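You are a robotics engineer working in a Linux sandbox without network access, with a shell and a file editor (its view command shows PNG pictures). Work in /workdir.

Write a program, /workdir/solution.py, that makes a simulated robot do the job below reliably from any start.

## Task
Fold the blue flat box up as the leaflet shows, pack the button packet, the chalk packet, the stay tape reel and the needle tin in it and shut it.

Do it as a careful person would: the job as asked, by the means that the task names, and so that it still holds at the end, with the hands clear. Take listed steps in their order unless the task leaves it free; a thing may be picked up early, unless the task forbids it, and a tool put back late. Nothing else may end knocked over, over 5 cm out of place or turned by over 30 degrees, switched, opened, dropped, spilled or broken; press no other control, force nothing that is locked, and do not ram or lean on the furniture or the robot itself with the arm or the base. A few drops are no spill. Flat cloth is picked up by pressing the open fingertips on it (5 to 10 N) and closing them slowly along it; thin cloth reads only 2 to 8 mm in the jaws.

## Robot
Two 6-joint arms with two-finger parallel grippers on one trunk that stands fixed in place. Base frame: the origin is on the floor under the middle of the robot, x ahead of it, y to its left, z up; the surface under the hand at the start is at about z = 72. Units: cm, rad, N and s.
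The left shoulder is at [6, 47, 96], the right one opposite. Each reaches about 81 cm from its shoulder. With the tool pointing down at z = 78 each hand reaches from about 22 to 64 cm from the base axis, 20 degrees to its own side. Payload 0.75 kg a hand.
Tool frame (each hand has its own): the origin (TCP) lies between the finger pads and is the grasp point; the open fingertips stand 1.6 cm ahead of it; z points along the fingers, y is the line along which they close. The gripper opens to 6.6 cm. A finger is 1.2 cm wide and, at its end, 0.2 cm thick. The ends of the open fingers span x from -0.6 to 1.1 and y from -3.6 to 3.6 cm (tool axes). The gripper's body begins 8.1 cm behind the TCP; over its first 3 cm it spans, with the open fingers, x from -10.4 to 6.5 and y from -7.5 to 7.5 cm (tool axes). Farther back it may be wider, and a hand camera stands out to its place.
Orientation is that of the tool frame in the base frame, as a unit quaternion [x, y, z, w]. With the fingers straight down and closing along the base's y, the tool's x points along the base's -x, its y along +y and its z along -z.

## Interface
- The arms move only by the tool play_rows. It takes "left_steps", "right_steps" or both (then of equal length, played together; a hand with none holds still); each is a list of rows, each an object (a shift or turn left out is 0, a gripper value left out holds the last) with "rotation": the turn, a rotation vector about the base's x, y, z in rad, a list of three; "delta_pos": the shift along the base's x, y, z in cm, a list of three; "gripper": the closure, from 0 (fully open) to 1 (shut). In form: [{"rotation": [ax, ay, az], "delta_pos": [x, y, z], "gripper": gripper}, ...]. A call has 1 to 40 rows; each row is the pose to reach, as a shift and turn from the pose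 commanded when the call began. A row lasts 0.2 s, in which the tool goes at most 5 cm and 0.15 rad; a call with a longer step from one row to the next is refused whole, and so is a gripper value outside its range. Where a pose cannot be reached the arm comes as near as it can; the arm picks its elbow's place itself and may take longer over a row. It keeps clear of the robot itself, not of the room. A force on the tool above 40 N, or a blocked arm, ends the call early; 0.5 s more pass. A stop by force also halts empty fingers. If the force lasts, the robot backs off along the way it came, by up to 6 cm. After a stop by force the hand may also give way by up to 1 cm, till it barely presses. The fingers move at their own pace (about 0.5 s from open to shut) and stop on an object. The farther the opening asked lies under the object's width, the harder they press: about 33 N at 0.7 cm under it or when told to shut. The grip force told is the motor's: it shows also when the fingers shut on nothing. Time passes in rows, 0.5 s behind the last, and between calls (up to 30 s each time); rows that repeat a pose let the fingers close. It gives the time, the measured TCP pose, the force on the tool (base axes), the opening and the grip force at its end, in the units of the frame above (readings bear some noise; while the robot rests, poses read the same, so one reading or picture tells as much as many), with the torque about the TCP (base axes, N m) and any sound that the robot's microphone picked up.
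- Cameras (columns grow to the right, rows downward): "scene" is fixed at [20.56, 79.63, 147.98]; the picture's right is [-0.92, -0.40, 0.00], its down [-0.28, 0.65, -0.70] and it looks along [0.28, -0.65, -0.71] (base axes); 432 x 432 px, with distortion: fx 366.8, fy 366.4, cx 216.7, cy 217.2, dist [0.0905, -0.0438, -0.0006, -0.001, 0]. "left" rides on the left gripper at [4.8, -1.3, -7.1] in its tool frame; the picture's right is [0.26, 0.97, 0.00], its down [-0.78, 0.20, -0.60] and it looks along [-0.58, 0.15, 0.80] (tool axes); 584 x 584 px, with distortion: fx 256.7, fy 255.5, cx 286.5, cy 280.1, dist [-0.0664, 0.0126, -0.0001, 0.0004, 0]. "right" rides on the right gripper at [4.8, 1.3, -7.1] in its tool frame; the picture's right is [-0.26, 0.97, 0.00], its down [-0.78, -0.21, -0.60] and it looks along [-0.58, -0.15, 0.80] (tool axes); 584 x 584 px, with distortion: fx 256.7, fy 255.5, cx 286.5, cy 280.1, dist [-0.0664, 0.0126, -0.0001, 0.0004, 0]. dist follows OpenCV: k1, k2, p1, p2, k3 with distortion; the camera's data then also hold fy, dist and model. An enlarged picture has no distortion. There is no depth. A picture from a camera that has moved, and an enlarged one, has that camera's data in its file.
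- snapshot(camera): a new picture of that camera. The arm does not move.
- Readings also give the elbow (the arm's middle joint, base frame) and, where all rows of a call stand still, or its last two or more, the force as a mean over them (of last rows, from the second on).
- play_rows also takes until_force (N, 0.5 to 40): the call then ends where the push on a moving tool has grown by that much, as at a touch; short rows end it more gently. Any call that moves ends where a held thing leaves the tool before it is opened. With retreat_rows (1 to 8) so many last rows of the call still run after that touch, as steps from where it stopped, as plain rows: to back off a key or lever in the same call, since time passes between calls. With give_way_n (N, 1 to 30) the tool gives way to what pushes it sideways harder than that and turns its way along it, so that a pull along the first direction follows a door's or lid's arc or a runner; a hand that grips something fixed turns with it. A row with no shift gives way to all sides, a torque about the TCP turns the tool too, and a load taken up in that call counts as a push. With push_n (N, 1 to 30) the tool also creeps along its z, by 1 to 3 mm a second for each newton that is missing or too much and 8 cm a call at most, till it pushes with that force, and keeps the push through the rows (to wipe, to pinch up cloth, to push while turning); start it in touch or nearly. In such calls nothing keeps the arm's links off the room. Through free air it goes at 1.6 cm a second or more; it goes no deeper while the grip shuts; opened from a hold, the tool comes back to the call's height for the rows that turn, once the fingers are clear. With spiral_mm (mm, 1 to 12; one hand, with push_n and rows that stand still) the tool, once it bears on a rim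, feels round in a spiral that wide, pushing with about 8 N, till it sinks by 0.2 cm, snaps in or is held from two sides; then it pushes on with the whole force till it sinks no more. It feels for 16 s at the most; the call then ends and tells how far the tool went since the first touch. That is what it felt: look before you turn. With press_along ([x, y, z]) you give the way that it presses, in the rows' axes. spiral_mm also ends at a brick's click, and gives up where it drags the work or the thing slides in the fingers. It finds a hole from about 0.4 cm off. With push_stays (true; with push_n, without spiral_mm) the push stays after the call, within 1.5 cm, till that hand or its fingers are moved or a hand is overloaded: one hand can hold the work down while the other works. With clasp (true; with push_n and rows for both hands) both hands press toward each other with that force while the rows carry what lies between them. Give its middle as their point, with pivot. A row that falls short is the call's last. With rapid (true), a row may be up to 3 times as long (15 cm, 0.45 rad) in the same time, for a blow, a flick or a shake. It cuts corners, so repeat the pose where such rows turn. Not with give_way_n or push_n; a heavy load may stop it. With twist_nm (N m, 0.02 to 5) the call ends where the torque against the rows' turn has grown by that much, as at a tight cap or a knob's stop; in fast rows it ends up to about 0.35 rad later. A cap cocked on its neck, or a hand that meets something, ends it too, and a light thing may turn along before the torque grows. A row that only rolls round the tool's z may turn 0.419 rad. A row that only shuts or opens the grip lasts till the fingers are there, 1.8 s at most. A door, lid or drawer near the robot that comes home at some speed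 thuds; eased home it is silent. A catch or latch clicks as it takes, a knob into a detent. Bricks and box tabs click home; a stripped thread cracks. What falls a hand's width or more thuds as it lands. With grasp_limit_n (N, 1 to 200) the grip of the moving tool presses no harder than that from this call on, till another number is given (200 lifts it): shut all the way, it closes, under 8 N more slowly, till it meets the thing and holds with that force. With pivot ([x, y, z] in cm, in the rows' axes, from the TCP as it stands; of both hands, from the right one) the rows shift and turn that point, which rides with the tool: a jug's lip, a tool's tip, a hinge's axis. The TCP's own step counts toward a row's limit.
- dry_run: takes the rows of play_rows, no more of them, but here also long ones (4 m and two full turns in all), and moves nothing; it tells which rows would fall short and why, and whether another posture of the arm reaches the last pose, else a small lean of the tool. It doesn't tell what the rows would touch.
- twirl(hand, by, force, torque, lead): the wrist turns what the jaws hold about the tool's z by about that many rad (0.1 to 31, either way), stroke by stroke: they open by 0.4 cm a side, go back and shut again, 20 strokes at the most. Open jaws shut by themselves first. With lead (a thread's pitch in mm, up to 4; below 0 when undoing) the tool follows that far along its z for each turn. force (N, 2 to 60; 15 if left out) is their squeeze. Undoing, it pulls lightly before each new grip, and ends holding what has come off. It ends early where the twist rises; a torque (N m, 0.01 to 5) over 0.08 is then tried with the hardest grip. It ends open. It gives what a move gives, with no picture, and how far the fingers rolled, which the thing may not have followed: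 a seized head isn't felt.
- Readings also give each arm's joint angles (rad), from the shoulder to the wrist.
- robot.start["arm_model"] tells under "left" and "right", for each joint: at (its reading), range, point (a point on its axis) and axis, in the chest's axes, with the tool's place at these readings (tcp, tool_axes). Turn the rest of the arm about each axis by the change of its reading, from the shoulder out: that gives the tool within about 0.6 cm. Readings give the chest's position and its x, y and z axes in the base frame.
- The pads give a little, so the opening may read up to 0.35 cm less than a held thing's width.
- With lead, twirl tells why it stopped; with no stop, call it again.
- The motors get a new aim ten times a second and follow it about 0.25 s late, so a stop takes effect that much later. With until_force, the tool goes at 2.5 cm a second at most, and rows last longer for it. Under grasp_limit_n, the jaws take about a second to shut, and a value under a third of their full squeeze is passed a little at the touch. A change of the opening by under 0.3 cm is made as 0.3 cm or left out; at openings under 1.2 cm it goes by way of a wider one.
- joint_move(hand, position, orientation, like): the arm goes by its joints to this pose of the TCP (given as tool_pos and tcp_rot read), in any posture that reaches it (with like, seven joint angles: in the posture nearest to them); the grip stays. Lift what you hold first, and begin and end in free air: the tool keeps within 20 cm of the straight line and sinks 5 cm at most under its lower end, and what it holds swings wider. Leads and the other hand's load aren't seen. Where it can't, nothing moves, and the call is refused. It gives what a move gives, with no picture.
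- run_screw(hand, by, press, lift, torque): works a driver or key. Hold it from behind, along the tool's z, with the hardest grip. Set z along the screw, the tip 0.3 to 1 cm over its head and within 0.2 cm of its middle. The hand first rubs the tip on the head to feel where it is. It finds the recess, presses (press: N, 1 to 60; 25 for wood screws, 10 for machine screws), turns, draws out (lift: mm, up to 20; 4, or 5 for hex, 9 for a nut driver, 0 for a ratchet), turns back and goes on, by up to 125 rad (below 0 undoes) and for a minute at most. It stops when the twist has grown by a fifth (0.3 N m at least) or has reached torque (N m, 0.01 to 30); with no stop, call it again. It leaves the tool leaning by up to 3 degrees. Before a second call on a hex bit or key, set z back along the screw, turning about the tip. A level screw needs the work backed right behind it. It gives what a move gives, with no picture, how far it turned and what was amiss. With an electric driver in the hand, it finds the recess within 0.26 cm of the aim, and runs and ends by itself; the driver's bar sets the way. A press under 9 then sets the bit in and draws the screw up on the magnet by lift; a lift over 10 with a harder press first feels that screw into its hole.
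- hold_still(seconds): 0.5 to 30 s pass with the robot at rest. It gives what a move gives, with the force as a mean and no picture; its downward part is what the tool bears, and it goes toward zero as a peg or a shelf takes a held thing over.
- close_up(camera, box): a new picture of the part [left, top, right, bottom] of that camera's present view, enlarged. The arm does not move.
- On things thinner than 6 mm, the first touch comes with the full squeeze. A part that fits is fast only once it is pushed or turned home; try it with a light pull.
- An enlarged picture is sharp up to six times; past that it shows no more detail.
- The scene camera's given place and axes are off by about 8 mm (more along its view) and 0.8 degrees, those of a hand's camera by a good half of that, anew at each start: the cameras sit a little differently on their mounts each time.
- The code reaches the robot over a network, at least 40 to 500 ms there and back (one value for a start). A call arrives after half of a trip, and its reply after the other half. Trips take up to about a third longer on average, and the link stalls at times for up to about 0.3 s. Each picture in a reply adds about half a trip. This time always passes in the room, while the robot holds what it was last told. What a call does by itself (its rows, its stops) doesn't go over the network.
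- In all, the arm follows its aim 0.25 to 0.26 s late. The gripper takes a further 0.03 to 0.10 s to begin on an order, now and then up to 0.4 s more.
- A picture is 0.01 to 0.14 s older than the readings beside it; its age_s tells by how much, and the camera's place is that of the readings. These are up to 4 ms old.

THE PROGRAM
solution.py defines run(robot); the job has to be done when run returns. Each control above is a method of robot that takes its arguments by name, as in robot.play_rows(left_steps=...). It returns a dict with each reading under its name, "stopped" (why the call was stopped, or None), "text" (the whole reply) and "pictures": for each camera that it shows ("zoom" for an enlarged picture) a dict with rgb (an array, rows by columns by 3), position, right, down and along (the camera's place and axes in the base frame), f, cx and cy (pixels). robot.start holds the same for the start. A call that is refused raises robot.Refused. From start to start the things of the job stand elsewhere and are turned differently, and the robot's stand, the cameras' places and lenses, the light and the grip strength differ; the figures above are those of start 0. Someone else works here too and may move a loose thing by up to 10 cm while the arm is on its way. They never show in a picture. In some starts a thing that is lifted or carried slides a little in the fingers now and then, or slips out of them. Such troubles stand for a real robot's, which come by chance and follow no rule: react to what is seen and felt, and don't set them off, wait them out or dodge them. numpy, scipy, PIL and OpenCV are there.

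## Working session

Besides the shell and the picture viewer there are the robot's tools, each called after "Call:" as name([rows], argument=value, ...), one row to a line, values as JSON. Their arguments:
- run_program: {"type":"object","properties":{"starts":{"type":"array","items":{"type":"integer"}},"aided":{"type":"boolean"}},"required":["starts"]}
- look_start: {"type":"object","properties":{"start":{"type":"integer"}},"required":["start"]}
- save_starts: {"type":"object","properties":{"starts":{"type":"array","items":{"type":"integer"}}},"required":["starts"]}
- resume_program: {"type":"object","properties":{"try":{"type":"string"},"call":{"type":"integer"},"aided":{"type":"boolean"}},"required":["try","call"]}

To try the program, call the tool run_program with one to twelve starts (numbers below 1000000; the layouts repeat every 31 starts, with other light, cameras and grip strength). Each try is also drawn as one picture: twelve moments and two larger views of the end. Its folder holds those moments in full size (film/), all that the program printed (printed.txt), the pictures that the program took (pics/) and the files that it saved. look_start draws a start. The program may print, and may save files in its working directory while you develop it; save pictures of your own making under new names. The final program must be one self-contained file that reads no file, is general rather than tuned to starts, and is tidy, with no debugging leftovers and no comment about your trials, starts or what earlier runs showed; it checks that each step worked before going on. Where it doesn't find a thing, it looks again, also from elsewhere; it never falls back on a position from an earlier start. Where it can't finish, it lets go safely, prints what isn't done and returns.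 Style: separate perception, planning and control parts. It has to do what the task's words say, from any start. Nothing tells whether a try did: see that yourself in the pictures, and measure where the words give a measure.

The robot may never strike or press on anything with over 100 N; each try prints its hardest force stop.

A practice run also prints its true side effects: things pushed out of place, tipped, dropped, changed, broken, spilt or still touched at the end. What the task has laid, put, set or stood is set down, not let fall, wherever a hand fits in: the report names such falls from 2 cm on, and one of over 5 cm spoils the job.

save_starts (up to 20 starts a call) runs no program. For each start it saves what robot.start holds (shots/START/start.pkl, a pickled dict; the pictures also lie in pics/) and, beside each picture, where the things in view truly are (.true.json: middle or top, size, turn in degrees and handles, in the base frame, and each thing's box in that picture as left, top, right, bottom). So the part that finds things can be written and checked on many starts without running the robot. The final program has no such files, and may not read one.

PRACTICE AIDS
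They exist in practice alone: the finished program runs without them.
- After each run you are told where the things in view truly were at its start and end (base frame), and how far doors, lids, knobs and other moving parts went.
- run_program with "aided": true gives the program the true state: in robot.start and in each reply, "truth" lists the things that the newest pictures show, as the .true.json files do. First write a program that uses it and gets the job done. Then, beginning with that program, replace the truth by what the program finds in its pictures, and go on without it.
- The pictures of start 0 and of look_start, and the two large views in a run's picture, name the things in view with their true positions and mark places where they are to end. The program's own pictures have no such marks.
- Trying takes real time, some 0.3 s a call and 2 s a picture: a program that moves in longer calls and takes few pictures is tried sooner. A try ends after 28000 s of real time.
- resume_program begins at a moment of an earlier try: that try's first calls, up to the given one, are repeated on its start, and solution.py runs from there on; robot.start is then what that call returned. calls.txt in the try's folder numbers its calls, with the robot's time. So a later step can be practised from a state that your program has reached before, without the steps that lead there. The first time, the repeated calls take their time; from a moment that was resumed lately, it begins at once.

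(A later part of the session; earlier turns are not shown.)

```bash
cd /workdir; cat src/l_packing.py src/m_bench.py
```

```text
# ---------------------------------------------------------------- planning: packing and shutting

PLACES = [(x, y, CARD / 2) for y in (3.6, -2.2) for x in (-3.9, 3.9)]
LEANS = (0, 15, -15, 28, -28, 40, -40)
HOOK_OPENING, FLUSH = 5.5, 177.5
CARRY_Z = TABLE_Z + 8.5
AJAR = {"back wall": 90.0, "lid": 56.0}
TUCKED = {"back wall": 90.0, "lid": 83.0, "lid flap": 92.0}
SHUT = {"back wall": 89.0, "lid": 91.0, "lid flap": 88.0, "left lid wing": 88.0, "right lid wing": 88.0}
SPRUNG_OPEN = {"back wall": 50.0, "lid": 50.0}


def grip_pose(foot, azimuth, lean):
    """The tool at an item's flanks: closing along this azimuth in the item's frame, and leaning about that line."""
    across = turn_deg(EZ, azimuth)[:, 0]
    down = turn_deg(across, lean) @ -EZ
    return foot @ tool_at(1.15 * EZ + (0.7 - 0.5 * sind(abs(lean))) * down / cosd(lean), down, across)


def pick_ways(carton, item, others, lean):
    """Grips on an item whose fingers keep off the other items and the carton."""
    azimuths = range(0, 360, 30 if item.is_round else 90)
    things = np.vstack([rim_points(carton, 1)] + [other.pose(other.outline()[0] + ITEM_HEIGHT * EZ) for other in others])
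    ways = []
    for azimuth in azimuths:
        pose = grip_pose(item.pose, azimuth, lean)
        fingers = pose([[TIP_X, side * 3.7, TIP_Z - 0.5] for side in (-1, 1)])
        gap = np.linalg.norm((fingers[:, None] - things)[..., :2], axis=-1).min()
        if gap > 0.5 and hand_gap(pose, things) > 0.5:
            span = item.width if azimuth % 180 else item.length
            cost = max(0.0, 1.5 - gap) / 3 + (span - item.width) / 10 + lean ** 2 / 7000
            ways.append(Way([pose], [carton], 0.0, cost, CARRY_Z))
    return ways


def place_ways(carton, place, lean):
    """Lower an item straight down to its place, with the fingers closing parallel to the front wall."""
    foot = carton.pose @ Pose(place)
    ways = []
    for azimuth in (0, 180):
        pose = grip_pose(foot, azimuth, lean)
        shank = carton.pose.inverse()(pose.p - 3.0 / cosd(lean) * pose.R[:, 2])
        if shank[1] > -4.6:
            ways.append(Way([pose.shifted(7 * EZ), pose], [carton] * 2, 0.0, 0.0, CARRY_Z, foot=foot))
    return ways


def transfer_ways(carton, pick, place):
    """Lift an item, carry it level and lower it, turning it either way round; low if nothing stands in the way."""
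    start, end = pick.poses[0], place.poses[-1]
    yaw, points, ways = Pose(R=end.R @ start.R.T).yaw, rim_points(carton), []
    for spun in (yaw, yaw - 360 * np.sign(yaw)):
        shares = np.linspace(0, 1, int(max(abs(spun) / 12, np.linalg.norm(end.p - start.p) / 3)) + 2)
        track = start.p + np.outer(shares, end.p - start.p)
        near = np.linalg.norm((track[:, None] - points)[..., :2], axis=-1).min(0) < 4.0
        height = max(CARRY_Z, points[near, 2].max(initial=0.0) + 3.5)
        carry = [Pose([x, y, height], turn_deg(EZ, share * spun) @ start.R) for share, (x, y, _) in zip(shares, track)]
        poses = [start, *carry, end]
        ways.append(Way(poses, [carton] * len(poses), 0.0, pick.cost + (height - CARRY_Z) / 50, CARRY_Z, foot=place.foot))
    return ways


def is_inside(item, carton):
    """Whether an item lies in the tray, clear of where the lid's wings and flap go down."""
    x, y, _ = carton.pose.inverse()(item.pose(item.outline()[0])).T
    return np.abs(x).max() < 8.2 and y.min() > -5.8 and y.max() < 7.5


def free_places(carton, others):
    """The places in the tray at which no other item is in the way of an item and the fingers."""
    points = np.vstack([[99.0] * 3] + [carton.pose.inverse()(item.pose(item.outline()[0])) for item in others])
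    return [place for place in PLACES if (np.abs(points - place)[:, :2] - [3.7, 2.6]).max(1).min() > 0]


def rated(ways, linkage, room):
    """The ways that an arm can follow, each after its ease as lessened by its cost, the best first."""
    eases = [way.merit(linkage, room)[1][0] if way.fits() else -1.0 for way in ways]
    return sorted(((min(ease, 0.6) * np.exp(-2 * way.cost), way) for ease, way in zip(eases, ways) if ease > 0.1),
                  key=lambda entry: -entry[0])


def grips_for(carton, item, others, linkages, room):
    """For each hand and lean with which the item can be picked up, the rated ways to do so."""
    grips = {(hand, lean): rated(pick_ways(carton, item, others, lean), linkages[hand], room)
             for hand in linkages for lean in LEANS}
    return {key: picks for key, picks in grips.items() if picks}


def best_transfer(carton, grips, place, linkages, room):
    """The ease, the hand and the way that best bring an item to the place."""
    pairs = [(min(picking, placing), hand, pick, way) for (hand, lean), picks in grips.items()
             for placing, way in rated(place_ways(carton, place, lean), linkages[hand], room)
             for picking, pick in picks[:6]]
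    options = [(-1.0, None, None)]
    for hope, hand, pick, way in sorted(pairs, key=lambda pair: -pair[0])[:20]:
        options += [(ease, hand, way) for ease, way in rated(transfer_ways(carton, pick, way), linkages[hand], room)]
        if any(ease > 0.7 * hope for ease, _, _ in options):
            break
    return max(options, key=lambda option: option[0])


def worth(ease):
    return np.interp(ease, [0.0, 0.04, 0.5], [0, 1, 1.6])


def packing_plan(carton, grips, places, linkages, room):
    """For as many items as may be, each to its own place: ease, hand, way and item; the hardest comes first.

    The front places suit fewer grips, so they are given away first.
    """
    options = {(item, place): (*best_transfer(carton, grips[item], place, linkages, room), item)
               for item in grips for place in places}
    count = min(len(grips), len(places))
    pairs = max((list(zip(items, order)) for items in combinations(grips, count) for order in permutations(places, count)),
                key=lambda pairs: sum(worth(options[pair][0]) * (1 - 0.02 * pair[1][1]) for pair in pairs))
    return sorted((options[pair] for pair in pairs if options[pair][1]), key=lambda option: option[0])


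def lid_slope(carton):
    return carton.angles["back wall"] + carton.angles["lid"]


def is_tucked(carton):
    """The lid stays down by itself only when its flap is caught behind the front wall."""
    return lid_slope(carton) > 163


def hook_pose(carton, flip, steepest):
    """The upper fingertip lies on the outside of the lid, the lower one behind the back wall."""
    crease, slope = carton.crease("back wall"), lid_slope(carton)
    along = np.interp(slope, [72, 100], [11.7, 5.0])
    overhang = (PANELS["lid"].length - along) * np.tan(np.radians(max(0.0, 200 - steepest - slope)))
    standoff = CARD / 2 + np.interp(slope, [110, 150], [0.25, 0.05]) + overhang
    point = crease.inverse()(carton.placements()["lid"](PANELS["lid"].hinge + [0, along, -standoff]))[[0, 2]]
    backing = np.degrees(np.arcsin(np.clip((CARD / 2 - point[0]) / HOOK_OPENING, 0, 1)))
    return fork_pose(crease, flip, -1, point, min(steepest, 180 - backing), HOOK_OPENING)


def lid_at(carton, slope, flap=None):
    return carton.changed({"lid": slope - carton.angles["back wall"], "lid flap": flap or carton.angles["lid flap"]})


def hook_ways(carton):
    """From behind, push the back wall up and the lid over till it is ajar."""
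    upright = carton.changed({"back wall": 88.0, "lid": np.clip(carton.angles["lid"], 12.0, 50.0)})
    states = morph(carton.changed({"lid": carton.angles["lid"] - 7}), upright, carton.changed(AJAR), step=4.0)
    return [Way([hook_pose(state, flip, steepest) for state in states], states, cost=cost, flip=flip,
                steepest=steepest) for steepest, cost in ((135, 0.0), (125, 0.1)) for flip in FLIPS]


# The upper fingertip rides on the lid while the lower one bends the flap in and then draws out over the front wall.
# Lid's slope, flap's angle, upper fingertip's distance from the flap's crease, tool's slope, opening.
TUCK_KEYS = {"meet": [(136, 64, 1.0, 76, 4.6), (156, 64, 1.0, 76, 4.2)],
             "tuck": [(156, 78, 1.4, 62, 3.3), (156, 118, 2.1, 44, 2.7), (168, 112, 1.8, 44, 2.0)],
             "free": [(169, 95, 1.5, 55, 3.0), (170, 92, 1.5, 60, 4.4), (174, 92, 1.5, 60, 4.4)],
             "home": [(166, 92, 1.5, 60, 4.4), (180.5, 90, 1.5, 60, 4.4)]}


def tuck_parts(carton, flip, deeper=0.0):
    """For each part of the tuck, the poses of the hand in front, each with its opening and the carton's state."""
    crease, length = carton.crease("front wall"), PANELS["lid"].length
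    ajar = carton if lid_slope(carton) > 130 else carton.changed(AJAR)
    keys = {"back": [((0.45, 3.0), 55, 0.3, carton)],
            "rise": [((4.0, 7.0), 55, 0.3, ajar), ((3.5, 14.5), 65, 4.6, ajar)]}
    for part, rows in TUCK_KEYS.items():
        for slope, flap, behind, tool_slope, opening in rows:
            state = lid_at(ajar, slope, flap)
            along = length - behind - deeper * (flap > 100)
            point = crease.inverse()(state.placements()["lid"](PANELS["lid"].hinge + [0, along, -CARD / 2]))
            keys.setdefault(part, []).append((point[[0, 2]], tool_slope, opening, state))
    return {part: [(fork_pose(crease, flip, -1, point, 180 - slope, opening), opening, state)
                   for point, slope, opening, state in rows] for part, rows in keys.items()}


def tuck_ways(carton):
    """From the front: back the tray, rise over the lid when that is ajar, and shut it with its flap tucked in."""
    courses = {flip: list(zip(*sum(tuck_parts(carton, flip).values(), []))) for flip in FLIPS}
    return [Way(list(poses), list(states), clears=TABLE_Z + 9, flip=flip) for flip, (poses, _, states) in courses.items()]


def home_ways(carton):
    """Press down a lid whose flap is tucked in."""
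    return [Way([key[0] for key in tuck_parts(carton, flip)["home"]], [carton] * 2, 2.0, flip=flip) for flip in FLIPS]


def shutting_ease(sites, linkages):
    ease = sites.ease(tuck_ways(sites.carton), linkages["right"], np.ones(len(sites.yaws), bool))
    return np.minimum(ease, sites.ease(hook_ways(sites.carton), linkages["left"], ease > 0.1))


def packing_scores(sites, linkages, places, grips):
    """Scores each site by how many items can be brought to it with their grips, and by how it suits the shutting."""
    shutting = np.clip(shutting_ease(sites, linkages) / 0.5, 0, 1)
    if not grips:
        return 3 * shutting
    wanted = np.abs(wrap_deg(sites.yaws + sites.carton.pose.yaw)) < 60
    placing = {(place, hand, lean): sites.ease(place_ways(sites.carton, place, lean), linkages[hand], wanted)
               for place in places for hand, lean in {key for options in grips for key in options}}
    packing = [{place: np.max([0 * shutting] + [np.minimum(picks[0][0], placing[place, hand, lean] - 0.12)
                                                for (hand, lean), picks in options.items()], 0) for place in places}
               for options in grips]
    scores = np.max([sum(worth(item[place]) for item, place in zip(packing, order)) for order in permutations(places)], 0)
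    return scores + 2 * shutting * (scores > 1)


# ---------------------------------------------------------------- control: looking and getting about

PARKED = {"left": (28.0, 52.0, 104.0), "right": (28.0, -42.0, 104.0)}
SEARCH_SPOTS = [(40, 20), (40, 45), (40, 0)]


class Bench:
    """The two arms at the table, with all that is known of it."""

    def __init__(self, robot):
        self.body = body = Body(robot)
        self.first = {name: body.picture(name, data) for name, data in robot.start["pictures"].items()}
        hands = ("left", "right")
        chest = np.array(robot.start["chest position"])
        self.tracker = Tracker({hand: Linkage(robot.start["arm_model"][hand], chest) for hand in hands},
                               {hand: body.read_pose(hand).inverse() @ self.first[hand].pose for hand in hands})
        self.arms = {hand: Arm(body, self.tracker, hand) for hand in hands}
        self.left, self.right = self.arms.values()
        self.room, self.board = Room(), None
        for hand in hands:
            self.first[hand].hide_fingers(self.tracker.mount(hand), FULL_OPENING, 20)

    @property
    def carton(self):
        return self.tracker.carton

    def swing_is_clear(self, arm, start, end):
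        poses = [arm.linkage.tool(q) for q in np.linspace(start, end, 14)[1:-1]]
        p, R = stacked(poses)
        lowest = (p[:, None] + np.einsum("nij,mj->nmi", R, HAND_POINTS))[..., 2].min()
        floor = min(ceiling(self.carton), arm.linkage.tool(start).p[2], arm.linkage.tool(end).p[2]) - 1.0
        points = rim_points(self.carton)
        gap = min(min(hand_gap(pose, points), np.linalg.norm(points - pose.p + 1.5 * EZ, axis=1).min() - 1) for pose in poses)
        return min(self.room.clearance(p, R).min(), gap) > 1 and min(p[:, 2].min(), lowest + 2) > floor

    def travel(self, arm, joints):
        """Take the hand through free air to a posture, higher up or by a detour if need be; False if it cannot."""
        start = arm.joints
        routes = [[joints]] + [[(start + joints) / 2 - [0, rise, 0, 0, 0, 0], joints] for rise in (0.2, 0.4, 0.6)]
        clear = [route for route in routes if all(self.swing_is_clear(arm, *leg) for leg in zip([start] + route, route))]
        routes = (clear or routes[-1:])[:2] + [[self.parked(arm), joints]]
        return any(all(arm.swing(posture) for posture in route) for route in routes)

    @staticmethod
    def parked(arm):
        return arm.linkage.solve(np.array(PARKED[arm.hand]), axes_from(-EZ, EY))[0]

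    def park(self, arm):
        if np.abs(arm.joints - self.parked(arm)).max() > 0.2:
            self.travel(arm, self.parked(arm))

    def leave(self, arm, back):
        """Draw the fingers back along themselves, then rise over the carton and open them."""
        drawn = arm.pose.shifted(-back * arm.pose.R[:, 2])
        arm.glide(drawn, rest=0)
        arm.glide(drawn.shifted(EZ * max(0.5, ceiling(self.carton) + 1 - drawn.p[2])), opening=FULL_OPENING,
                  rest=2, grasp_limit_n=200)

    def let_go(self):
        """Set down whatever a hand holds, and draw both hands up and away."""
        for arm in self.arms.values():
            if arm.is_holding:
                arm.glide(Pose([*arm.pose.p[:2], TABLE_Z + 2], arm.pose.R), step=0.5, until_force=6)
            arm.grip(arm.opening + 1.5, grasp_limit_n=200)
            self.leave(arm, 3.0)

    def scene_picture(self, points=None, margin=30):
        """A picture from the fixed camera, enlarged to show just these points if any are given."""
        if points is None:
            return self.body.picture("scene", self.body.call("snapshot", camera="scene")["pictures"]["scene"])
        whole = self.first["scene"]
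        pixels = whole.project(points, self.tracker.camera(whole)[0])
        size = min(np.ptp(pixels, axis=0).max() + margin, whole.size.min() - 1)
        corner = np.clip((pixels.min(0) + pixels.max(0) - size) / 2, 0, whole.size - 1 - size)
        reply = self.body.call("close_up", camera="scene", box=[int(v) for v in (*corner, *(corner + size))])
        return self.body.picture("scene", reply["pictures"]["zoom"])

    def tour(self, arm, target, count):
        """Pictures of the target out of several postures, which also show where the fingertips are."""
        pictures = []
        for posture in calibration_postures(arm.linkage, self.room, self.tracker.mount(arm.hand), target,
                                            arm.joints, count):
            if self.travel(arm, posture):
                pictures.append(arm.snapshot())
        self.tracker.fit_fingertips(arm.hand, pictures)
        for picture in pictures:
            picture.hide_fingers(self.tracker.mount(arm.hand), FULL_OPENING, 6)
        return pictures

    def survey(self):
        """Find the flat blank, learn the left arm's errors on it, and map the free table round it."""
        self.park(self.right)
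        self.park(self.left)
        overviews, untaught = [self.first["scene"], self.first["left"]], copy.copy(self.tracker)
        for spot in SEARCH_SPOTS:
            overviews += [self.scene_picture(), self.left.snapshot()]
            guesses = blank_guesses(self.tracker, overviews)
            self.tracker.carton = guesses[0] if guesses else Carton.on_table(*spot, 0)
            pictures = self.tour(self.left, self.carton.pose([0, 3, 0]), 7)
            self.park(self.left)
            pictures.append(self.scene_picture(rim_points(self.carton)))
            if fit_blank(self.tracker, pictures) > 0.5:
                break
            self.tracker.adopt(untaught)
            overviews = []
        else:
            raise Trouble("the flat box was not found")
        bare = bare_table(self.tracker, overviews + pictures)
        self.room.learn(bare, self.carton)
        self.board = find_board(self.tracker, overviews + pictures, bare)
        if self.board:
            self.room.lower(self.board(rectangle(BOARD_SIDE + 7, BOARD_SIDE + 7)), 3.0)

    def look(self, arm, cartons, shift, yaw, folds):
        """Find the carton anew. It should be like the first of the cartons, within these cm and degrees."""
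        priors = [self.tracker.expecting(carton, shift, yaw, folds) for carton in cartons]
        self.tracker.adopt(priors[0])
        loose = [name for name in FOLDS if self.tracker.doubt(name) > 4]
        pictures, eyes = [], []
        for count in range(1, 6):
            posture = telling_view(self.tracker, self.room, arm.hand, self.first[arm.hand], arm.joints, loose, eyes)
            if posture is not None:
                self.travel(arm, posture)
                eyes.append(arm.linkage.tool(posture)(self.tracker.mount(arm.hand).p))
                pictures.append(arm.snapshot())
            if posture is None or count == 3:
                pictures.append(self.scene_picture(rim_points(self.carton), 90))
                priors += [prior.expecting(prior.carton, 6, 25, {name: 20 for name in loose}) for prior in priors]
            if count == 4:
                priors.append(priors[0].expecting(priors[0].carton, 6, 25, {name: 25 for name in FOLDS}))
            if count > 1:
                self.tracker.adopt(max((follow_carton(prior, pictures) for prior in priors),
                                       key=lambda trial: rim_share(trial, pictures)))
                self.tracker.adopt(self.tracker.expecting(self.carton, 0, 0, {}))
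                if is_convincing(self.tracker, pictures, loose):
                    return
        if rim_share(self.tracker, pictures) < 0.4:
            raise Trouble("the box was lost from sight")

    def glance(self, arm, within=0.6):
        """Whether the carton still lies where it did, within so many cm, by a picture that also sharpens its place."""
        pictures = [arm.snapshot()]
        hits, total = self.tracker.agreement(pictures, lenient=True)
        found = follow_carton(self.tracker.expecting(self.carton, 3, 10, {}), pictures)
        if pose_gap(found.carton.pose, self.carton.pose) < within:
            hits = max(hits, found.agreement(pictures)[0])
        if found.agreement(pictures)[0] > 1.2 * hits + 8 or hits < 0.3 * total - 10:
            return False
        self.tracker.adopt(self.tracker.expecting(self.carton, 0.1, 0.3, {}))
        self.tracker.fit(pictures, (5, 4, 3))
        return True

    def reach(self, arm, plan):
        """Bring the open hand over the start of the best way that the plan gives; None if the carton has moved."""
        index, posture, ease = easiest(plan(self.carton), arm.linkage, self.room, arm.joints)
        if ease < -0.05 or not self.travel(arm, posture):
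            raise Trouble("the box lies out of reach")
        if not self.glance(arm):
            self.look(arm, [self.carton], 5, 20, {})
            return None
        ways = plan(self.carton)
        return ways[min(index, len(ways) - 1)]
```

```bash
cd /workdir; cat src/o_packer.py
```

```text
# ---------------------------------------------------------------- control: packing and shutting

class Packer(Folder):
    """Brings the items into the folded tray with whichever hand suits."""

    def __init__(self, robot):
        super().__init__(robot)
        self.items = wanted_items()

    def other(self, arm):
        return self.right if arm is self.left else self.left

    def relocate(self, rate):
        """Slide the tray, with whatever lies in it, to the site that is rated best; False if there is none."""
        self.tries["relocate"] += 1
        move = self.tries["relocate"] < 10 and relocation(self.carton, self.room, self.left.linkage, self.left.joints, rate)
        if move:
            self.park(self.right)
            self.perform(move)
        return bool(move)

    def shutting_site(self):
        while min(easiest(plan(self.carton), arm.linkage, self.room, arm.joints)[2]
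                  for plan, arm in ((tuck_ways, self.right), (hook_ways, self.left))) < 0.08:
            if not self.relocate(lambda sites: packing_scores(sites, self.tracker.linkages, [], [])):
                raise Trouble("no place was found for the box that both hands reach")

    def calibrate(self, arm):
        """Learn the other arm's errors from pictures of the tray, whose place is known."""
        self.tries["calibrate"] += 1
        self.park(self.other(arm))
        for _ in range(2):
            pictures = self.tour(arm, self.carton.pose([0, 2, 3]), 7)
            trial = self.tracker.expecting(self.carton, 0.2, 0.5, {})
            trial.fit(pictures, (40, 40, 30, 30, 20, 20, 14, 10, 7, 5, 3, 3))
            if rim_share(trial, pictures) > 0.55:
                return self.tracker.adopt(trial)
        raise Trouble(f"the {arm.hand} hand's camera did not make out the box")

    def support(self, point, item=None):
        """The point, at the height of what the item would stand on there."""
        height = TABLE_Z
        if (np.abs(self.carton.pose.inverse()(point)[:2]) < [9.2, 7.4]).all():
            below = [other for other in self.others(item) if np.linalg.norm((other.pose.p - point)[:2]) < 2.0]
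            height = TABLE_Z + CARD + ITEM_HEIGHT * len(below)
        elif self.board and np.abs(self.board.inverse()(point)[:2]).max() < BOARD_SIDE / 2:
            height = BOARD_Z
        return np.array([*point[:2], height])

    def spot(self, item, picture, middle, radius):
        """Note where the item lies, if the picture shows it within the radius."""
        camera = self.tracker.camera(picture)[0]
        pose, score = TopView(picture, camera, self.support(middle, item), radius).find(item)
        if score > 0.4 and abs(self.support(pose.p, item)[2] - pose.p[2]) > 0.1:
            pose, score = TopView(picture, camera, self.support(pose.p, item), 3.0).find(item)
        found = score > (0.7 if radius > 2.5 else 0.6)
        if found:
            item.pose = pose
            item.place = self.carton.pose.inverse() @ pose if is_inside(item, self.carton) else None
        return found

    def spot_below(self, item, arm, middle):
        """Whether the hand's camera shows the item at or near the spot; else it is sought all round."""
        picture = arm.snapshot()
        if self.spot(item, picture, middle, 6.0) or self.spot(item, picture, middle, 2.0):
            return True
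        self.search([item], middle)
        return False

    def overviews(self, target):
        """Pictures of a spot on the table, one after another, each from another side."""
        eyes = []
        for arm in (self.left, self.right) if target[1] > 0 else (self.right, self.left):
            mount = self.tracker.mount(arm.hand)
            poses, postures = reachable_views(arm.linkage, self.room, view_poses(mount, target, 25, (90, 72, 55)),
                                              TABLE_Z + 11)
            for _ in range(min(2, len(poses))):
                cameras = np.array([pose(mount.p) for pose in poses])
                merits = 0.3 * cameras[:, 2] - 0.3 * np.abs(postures - arm.joints).sum(1)
                index = np.argmax(merits - sum(4 * np.exp(-np.linalg.norm(cameras - eye, axis=1) / 10) for eye in eyes))
                eyes.append(cameras[index])
                self.park(self.other(arm))
                if self.travel(arm, postures[index]):
                    yield arm.snapshot()

    def search(self, items, first):
        """Look for the items about a spot, then in the tray, on the board and all round."""
        spots = [first, self.carton.pose.p] + ([self.board.p] if self.board else [])
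        ring = [middle + 16 * turn_deg(EZ, bearing)[:, 0] for middle in (first, spots[-1]) for bearing in range(0, 360, 72)]
        for target, views in [(spot, 3) for spot in spots] + [(spot, 1) for spot in ring]:
            for picture in islice(self.overviews(self.support(target)), views):
                items = [item for item in items if not self.spot(item, picture, target, 15.0)]
                if not items:
                    return
        for item in items:
            item.pose = item.place = None

    def others(self, item):
        for other in self.items:
            if other.place:
                other.pose = self.carton.pose @ other.place
        return [other for other in self.items if other.pose and other is not item]

    def next_transfer(self, todo):
        """The ease, hand, way and item of the next transfer; None if the tray has been moved instead.

        An item that reaches no free place wherever the tray stands is laid on top of another.
        """
        linkages, others = self.tracker.linkages, self.others(None)
        grips = {item: grips_for(self.carton, item, self.others(item), linkages, self.room) for item in todo}
        tops = [tuple(item.place.p + ITEM_HEIGHT * EZ) for item in others if item.place and item.place.p[2] < 1]
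        for places in filter(None, (free_places(self.carton, others), tops)):
            plan = packing_plan(self.carton, grips, places, linkages, self.room)
            if not plan or (not self.tries["relocate"] and (len(plan) < len(todo) or plan[0][0] < 0.2)):
                if self.relocate(lambda sites: packing_scores(sites, linkages, places, list(grips.values()))):
                    return None
            if plan:
                return plan[0]
        raise Trouble(f"the {todo[0].name} cannot be brought to the box")

    def pack(self):
        self.search([item for item in self.items if not item.place],
                    self.board.p if self.board else np.array([42.0, -12.0, TABLE_Z]))
        self.fetch()
        unseen = [item for item in self.others(None) if item.place]
        for picture in islice(self.overviews(self.carton.pose.p), 3):
            if not (unseen := [item for item in unseen if not self.spot(item, picture, item.pose.p, 2.0)]):
                break
        if astray := unseen + [item for item in self.items if not item.pose]:
            self.search(astray, self.carton.pose.p)
        self.fetch()

    def fetch(self):
        """Bring in the items that have been found outside the tray."""
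        while todo := [item for item in self.items if item.pose and not item.place and self.tries[item.name] < 9]:
            if transfer := self.next_transfer(todo):
                _, hand, way, item = transfer
                if hand == "right" and not self.tries["calibrate"]:
                    self.calibrate(self.right)
                    self.search(todo, np.mean([item.pose.p for item in todo], 0))
                else:
                    self.transfer(item, self.arms[hand], way)

    def transfer(self, item, arm, way):
        """Bring an item along the way, unless it is found to have moved, and see where it has got to."""
        self.tries[item.name] += 1
        self.park(self.other(arm))
        planned = item.pose
        if not self.travel(arm, way.merit(arm.linkage, self.room)[0][0, 0]) or not self.spot_below(item, arm, planned.p):
            return
        shift, spun = item.pose.p - planned.p, wrap_deg(4 * (item.pose.yaw - planned.yaw)) / 4
        if np.linalg.norm(shift) > 1.5 or abs(spun) > 15:
            return
        start = Pose(way.poses[0].p + shift, turn_deg(EZ, spun) @ way.poses[0].R)
        path = densified([start, Pose([*start.p[:2], way.poses[1].p[2]], start.R), *way.poses[2:-1]], 2.0)
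        place, undisturbed = self.carton.pose.inverse() @ way.poses[-1], True
        try:
            self.pick(arm, start.shifted(-0.4 * EZ * self.tries["missed", item.name]))
            self.play(arm, path + path[-1:] * 2, holding=True)
            if undisturbed := self.glance(arm, 1.5):
                self.set_down(arm, self.carton.pose @ place)
        except Mishap:
            self.tries["missed", item.name] += arm.pose.p[2] < start.p[2] + 3
        if arm.is_holding:
            self.put_back(arm, path, start)
        released = arm.pose([TIP_X, 0, 1.0])
        arm.glide(arm.pose.shifted(EZ * max(0.5, CARRY_Z + 1 - arm.pose.p[2])), opening=arm.opening + 0.1, rest=0)
        arm.grip(FULL_OPENING, grasp_limit_n=200)
        self.spot_below(item, arm, released)
        if not undisturbed:
            self.look(arm, [self.carton], 5, 20, {})

    def lower(self, arm, pose):
        """Come straight down to a pose, the last part gently; False if something is in the way well above it."""
        above = pose.shifted(1.7 * EZ)
        if not arm.glide(Pose([*pose.p[:2], arm.pose.p[2]], pose.R), above, step=1.0, holding=arm.is_holding):
            return False
        arm.settle(above, 0.15, 2)
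        for _ in range(3):
            arm.glide(pose, step=0.35, until_force=9)
            if arm.force[2] > 5 or arm.pose.p[2] < pose.p[2] + 0.15:
                break
        return arm.pose.p[2] < pose.p[2] + 1.1

    def pick(self, arm, pose):
        """Grip an item lightly, with the fingertips just off the ground."""
        if not self.lower(arm, pose):
            raise Mishap
        if arm.force[2] > 4:
            arm.glide(arm.loaded(arm.force).shifted(0.6 * EZ))
        self.play(arm, [arm.pose] * 3, 0.0, grasp_limit_n=10)
        if not 3.2 < arm.opening < 5.6:
            arm.grip(FULL_OPENING, grasp_limit_n=200)
            raise Mishap

    def set_down(self, arm, pose):
        if not self.lower(arm, pose.shifted(-0.1 * EZ)):
            raise Mishap
        arm.play([arm.pose] * 3, arm.opening + 1.1, grasp_limit_n=200)

    def put_back(self, arm, path, start):
        back = path[np.argmin([pose_gap(arm.pose, pose) for pose in path])::-1]
        arm.glide(*[pose for pose in back if pose.p[2] > CARRY_Z - 0.1] or back[:1], holding=True)
        self.lower(arm, start)
        arm.play([arm.pose] * 3, FULL_OPENING, grasp_limit_n=200)


class Job(Packer):
    """Shuts the lid with both hands."""

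    def trace(self, arm, keys, step):
        """Go through poses, each with its opening."""
        for pose, opening, _ in keys:
            path = densified([arm.pose, pose], step, 0.07)
            self.play(arm, path + path[-1:] * 2, [*np.linspace(arm.opening, opening, len(path) + 1)[1:], opening, opening])

    def see_lid(self, cartons, pictures):
        """See how the lid stands while the left hand holds the back wall; it is like one of the cartons."""
        priors = [self.tracker.expecting(carton, 0.5, 3, {"back wall": 2.5, "lid": 7, "lid flap": 7}) for carton in cartons]
        pictures = [*pictures, self.right.snapshot(), self.left.snapshot()]
        shares = {trial: (rim_share(trial, pictures), rim_share(trial, pictures, "lid"))
                  for trial in (follow_carton(prior, pictures) for prior in priors)}
        best = max(shares, key=lambda trial: sum(shares[trial]))
        if min(shares[best]) < 0.6:
            raise Mishap
        self.tracker.adopt(best)

    def bring_lid_over(self, hook, flip):
        """The right hand backs the tray while the left one pushes the lid over, and then rises above the lid."""
        self.descend(self.right, tuck_ways(self.carton)[FLIPS.index(flip)], *tuck_parts(self.carton, flip)["back"][0][:2])
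        self.descend(self.left, hook, hook.poses[0], HOOK_OPENING)
        path = hook.poses[1:]
        for _ in range(3):
            parts = tuck_parts(self.carton, flip)
            if not self.left.glide(*path, step=0.7, rest=3):
                raise Mishap
            for _ in range(2):
                self.right.settle(parts["back"][0][0], 0.2, 1)
                self.left.settle(path[-1], 0.15, 1)
            self.trace(self.right, parts["rise"][:1], 1.5)
            picture = self.right.snapshot()
            self.trace(self.right, parts["rise"][1:], 1.5)
            self.see_lid([self.carton.changed(AJAR)], [picture])
            if lid_slope(self.carton) > 138:
                return
            reached, wanted = (hook_pose(state, hook.flip, hook.steepest) for state in (self.carton, self.carton.changed(AJAR)))
            path = [self.left.pose.shifted(np.clip(wanted.p - reached.p, -1.5, 1.5))]
            self.trace(self.right, parts["rise"][:1] + tuck_parts(self.carton, flip)["back"], 1.0)
        raise Mishap

    def tuck_flap(self, flip):
        """Tuck the flap in and let go of the lid to see whether it stays; if not, bend the flap farther."""
        for deeper in (0.0, 0.35, 0.7):
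            ajar, parts = self.carton, tuck_parts(self.carton, flip, deeper)
            self.trace(self.right, parts["meet"], 0.8)
            self.trace(self.right, parts["tuck"] + parts["free"], 0.4)
            self.trace(self.right, parts["meet"][:1] + parts["rise"][1:], 1.5)
            self.see_lid([ajar.changed(TUCKED), ajar], [])
            if is_tucked(self.carton):
                return
        raise Mishap

    def press_home(self, flip):
        """Hold the lid down flush for a while, so that its creases settle."""
        over, home = tuck_parts(self.carton, flip)["home"]
        self.trace(self.right, [over], 1.5)
        self.trace(self.right, [home], 0.4)
        self.right.wait(30)

    def close_lid(self):
        self.park(self.left)
        if not (tuck := self.reach(self.right, tuck_ways)) or not (hook := self.reach(self.left, hook_ways)):
            return
        before = self.carton.angles
        with suppress(Mishap):
            self.bring_lid_over(hook, tuck.flip)
            self.tuck_flap(tuck.flip)
            self.press_home(tuck.flip)
        self.leave(self.right, 3.0)
        self.park(self.right)
        self.leave(self.left, 4.0)
        spreads = {"back wall": 1.5, "lid": 5} if is_tucked(self.carton) else {"back wall": 7, "lid": 10, "lid flap": 8}
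        self.look(self.left, [self.carton.changed({**before, **angles}) for angles in (SPRUNG_OPEN, SHUT, {})], 1.0, 5,
                  spreads)

    def press_lid(self):
        self.park(self.left)
        if way := self.reach(self.right, home_ways):
            with suppress(Mishap):
                self.press_home(way.flip)
            self.leave(self.right, 3.0)
            self.park(self.right)
            self.look(self.left, [self.carton], 1.0, 5, {"lid": 5})

    def shut(self):
        while not is_tucked(self.carton):
            self.tries["shut"] += 1
            if self.tries["shut"] > 5:
                raise Trouble("the lid would not stay down")
            self.shutting_site()
            if not self.tries["calibrate"]:
                self.calibrate(self.right)
            self.close_lid()
        for _ in range(3):
            if lid_slope(self.carton) < FLUSH:
                self.press_lid()
        self.park(self.left)

    def persist(self, step):
        """Do a step of the job; after trouble let go, find the box anew and take the step up where it stands."""
        for _ in range(3):
            try:
                return step()
            except Trouble:
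                self.let_go()
                self.park(self.right)
                self.look(self.left, [self.carton], 5, 20, {name: 10 for name in FOLDS if self.carton.angles[name] > 3})
        return step()

    def undone(self):
        """What is still to be done, as far as it is known."""
        folded = is_rolled(self.carton) and self.body.clicks >= 2
        return (["folding the box up with both tabs home"] * (not folded)
                + [f"packing the {item.name}" for item in self.items if not item.place]
                + ["shutting the lid flush"] * int(lid_slope(self.carton) < FLUSH))


def run(robot):
    job = Job(robot)
    try:
        job.survey()
        for step in (job.fold, job.pack, job.shut):
            job.persist(step)
    except Trouble as trouble:
        print(f"Stopped, because {trouble}.")
        job.let_go()
    undone = job.undone()
    print(f"Not done: {', '.join(undone)}." if undone else "The box is folded, packed and shut.")
```

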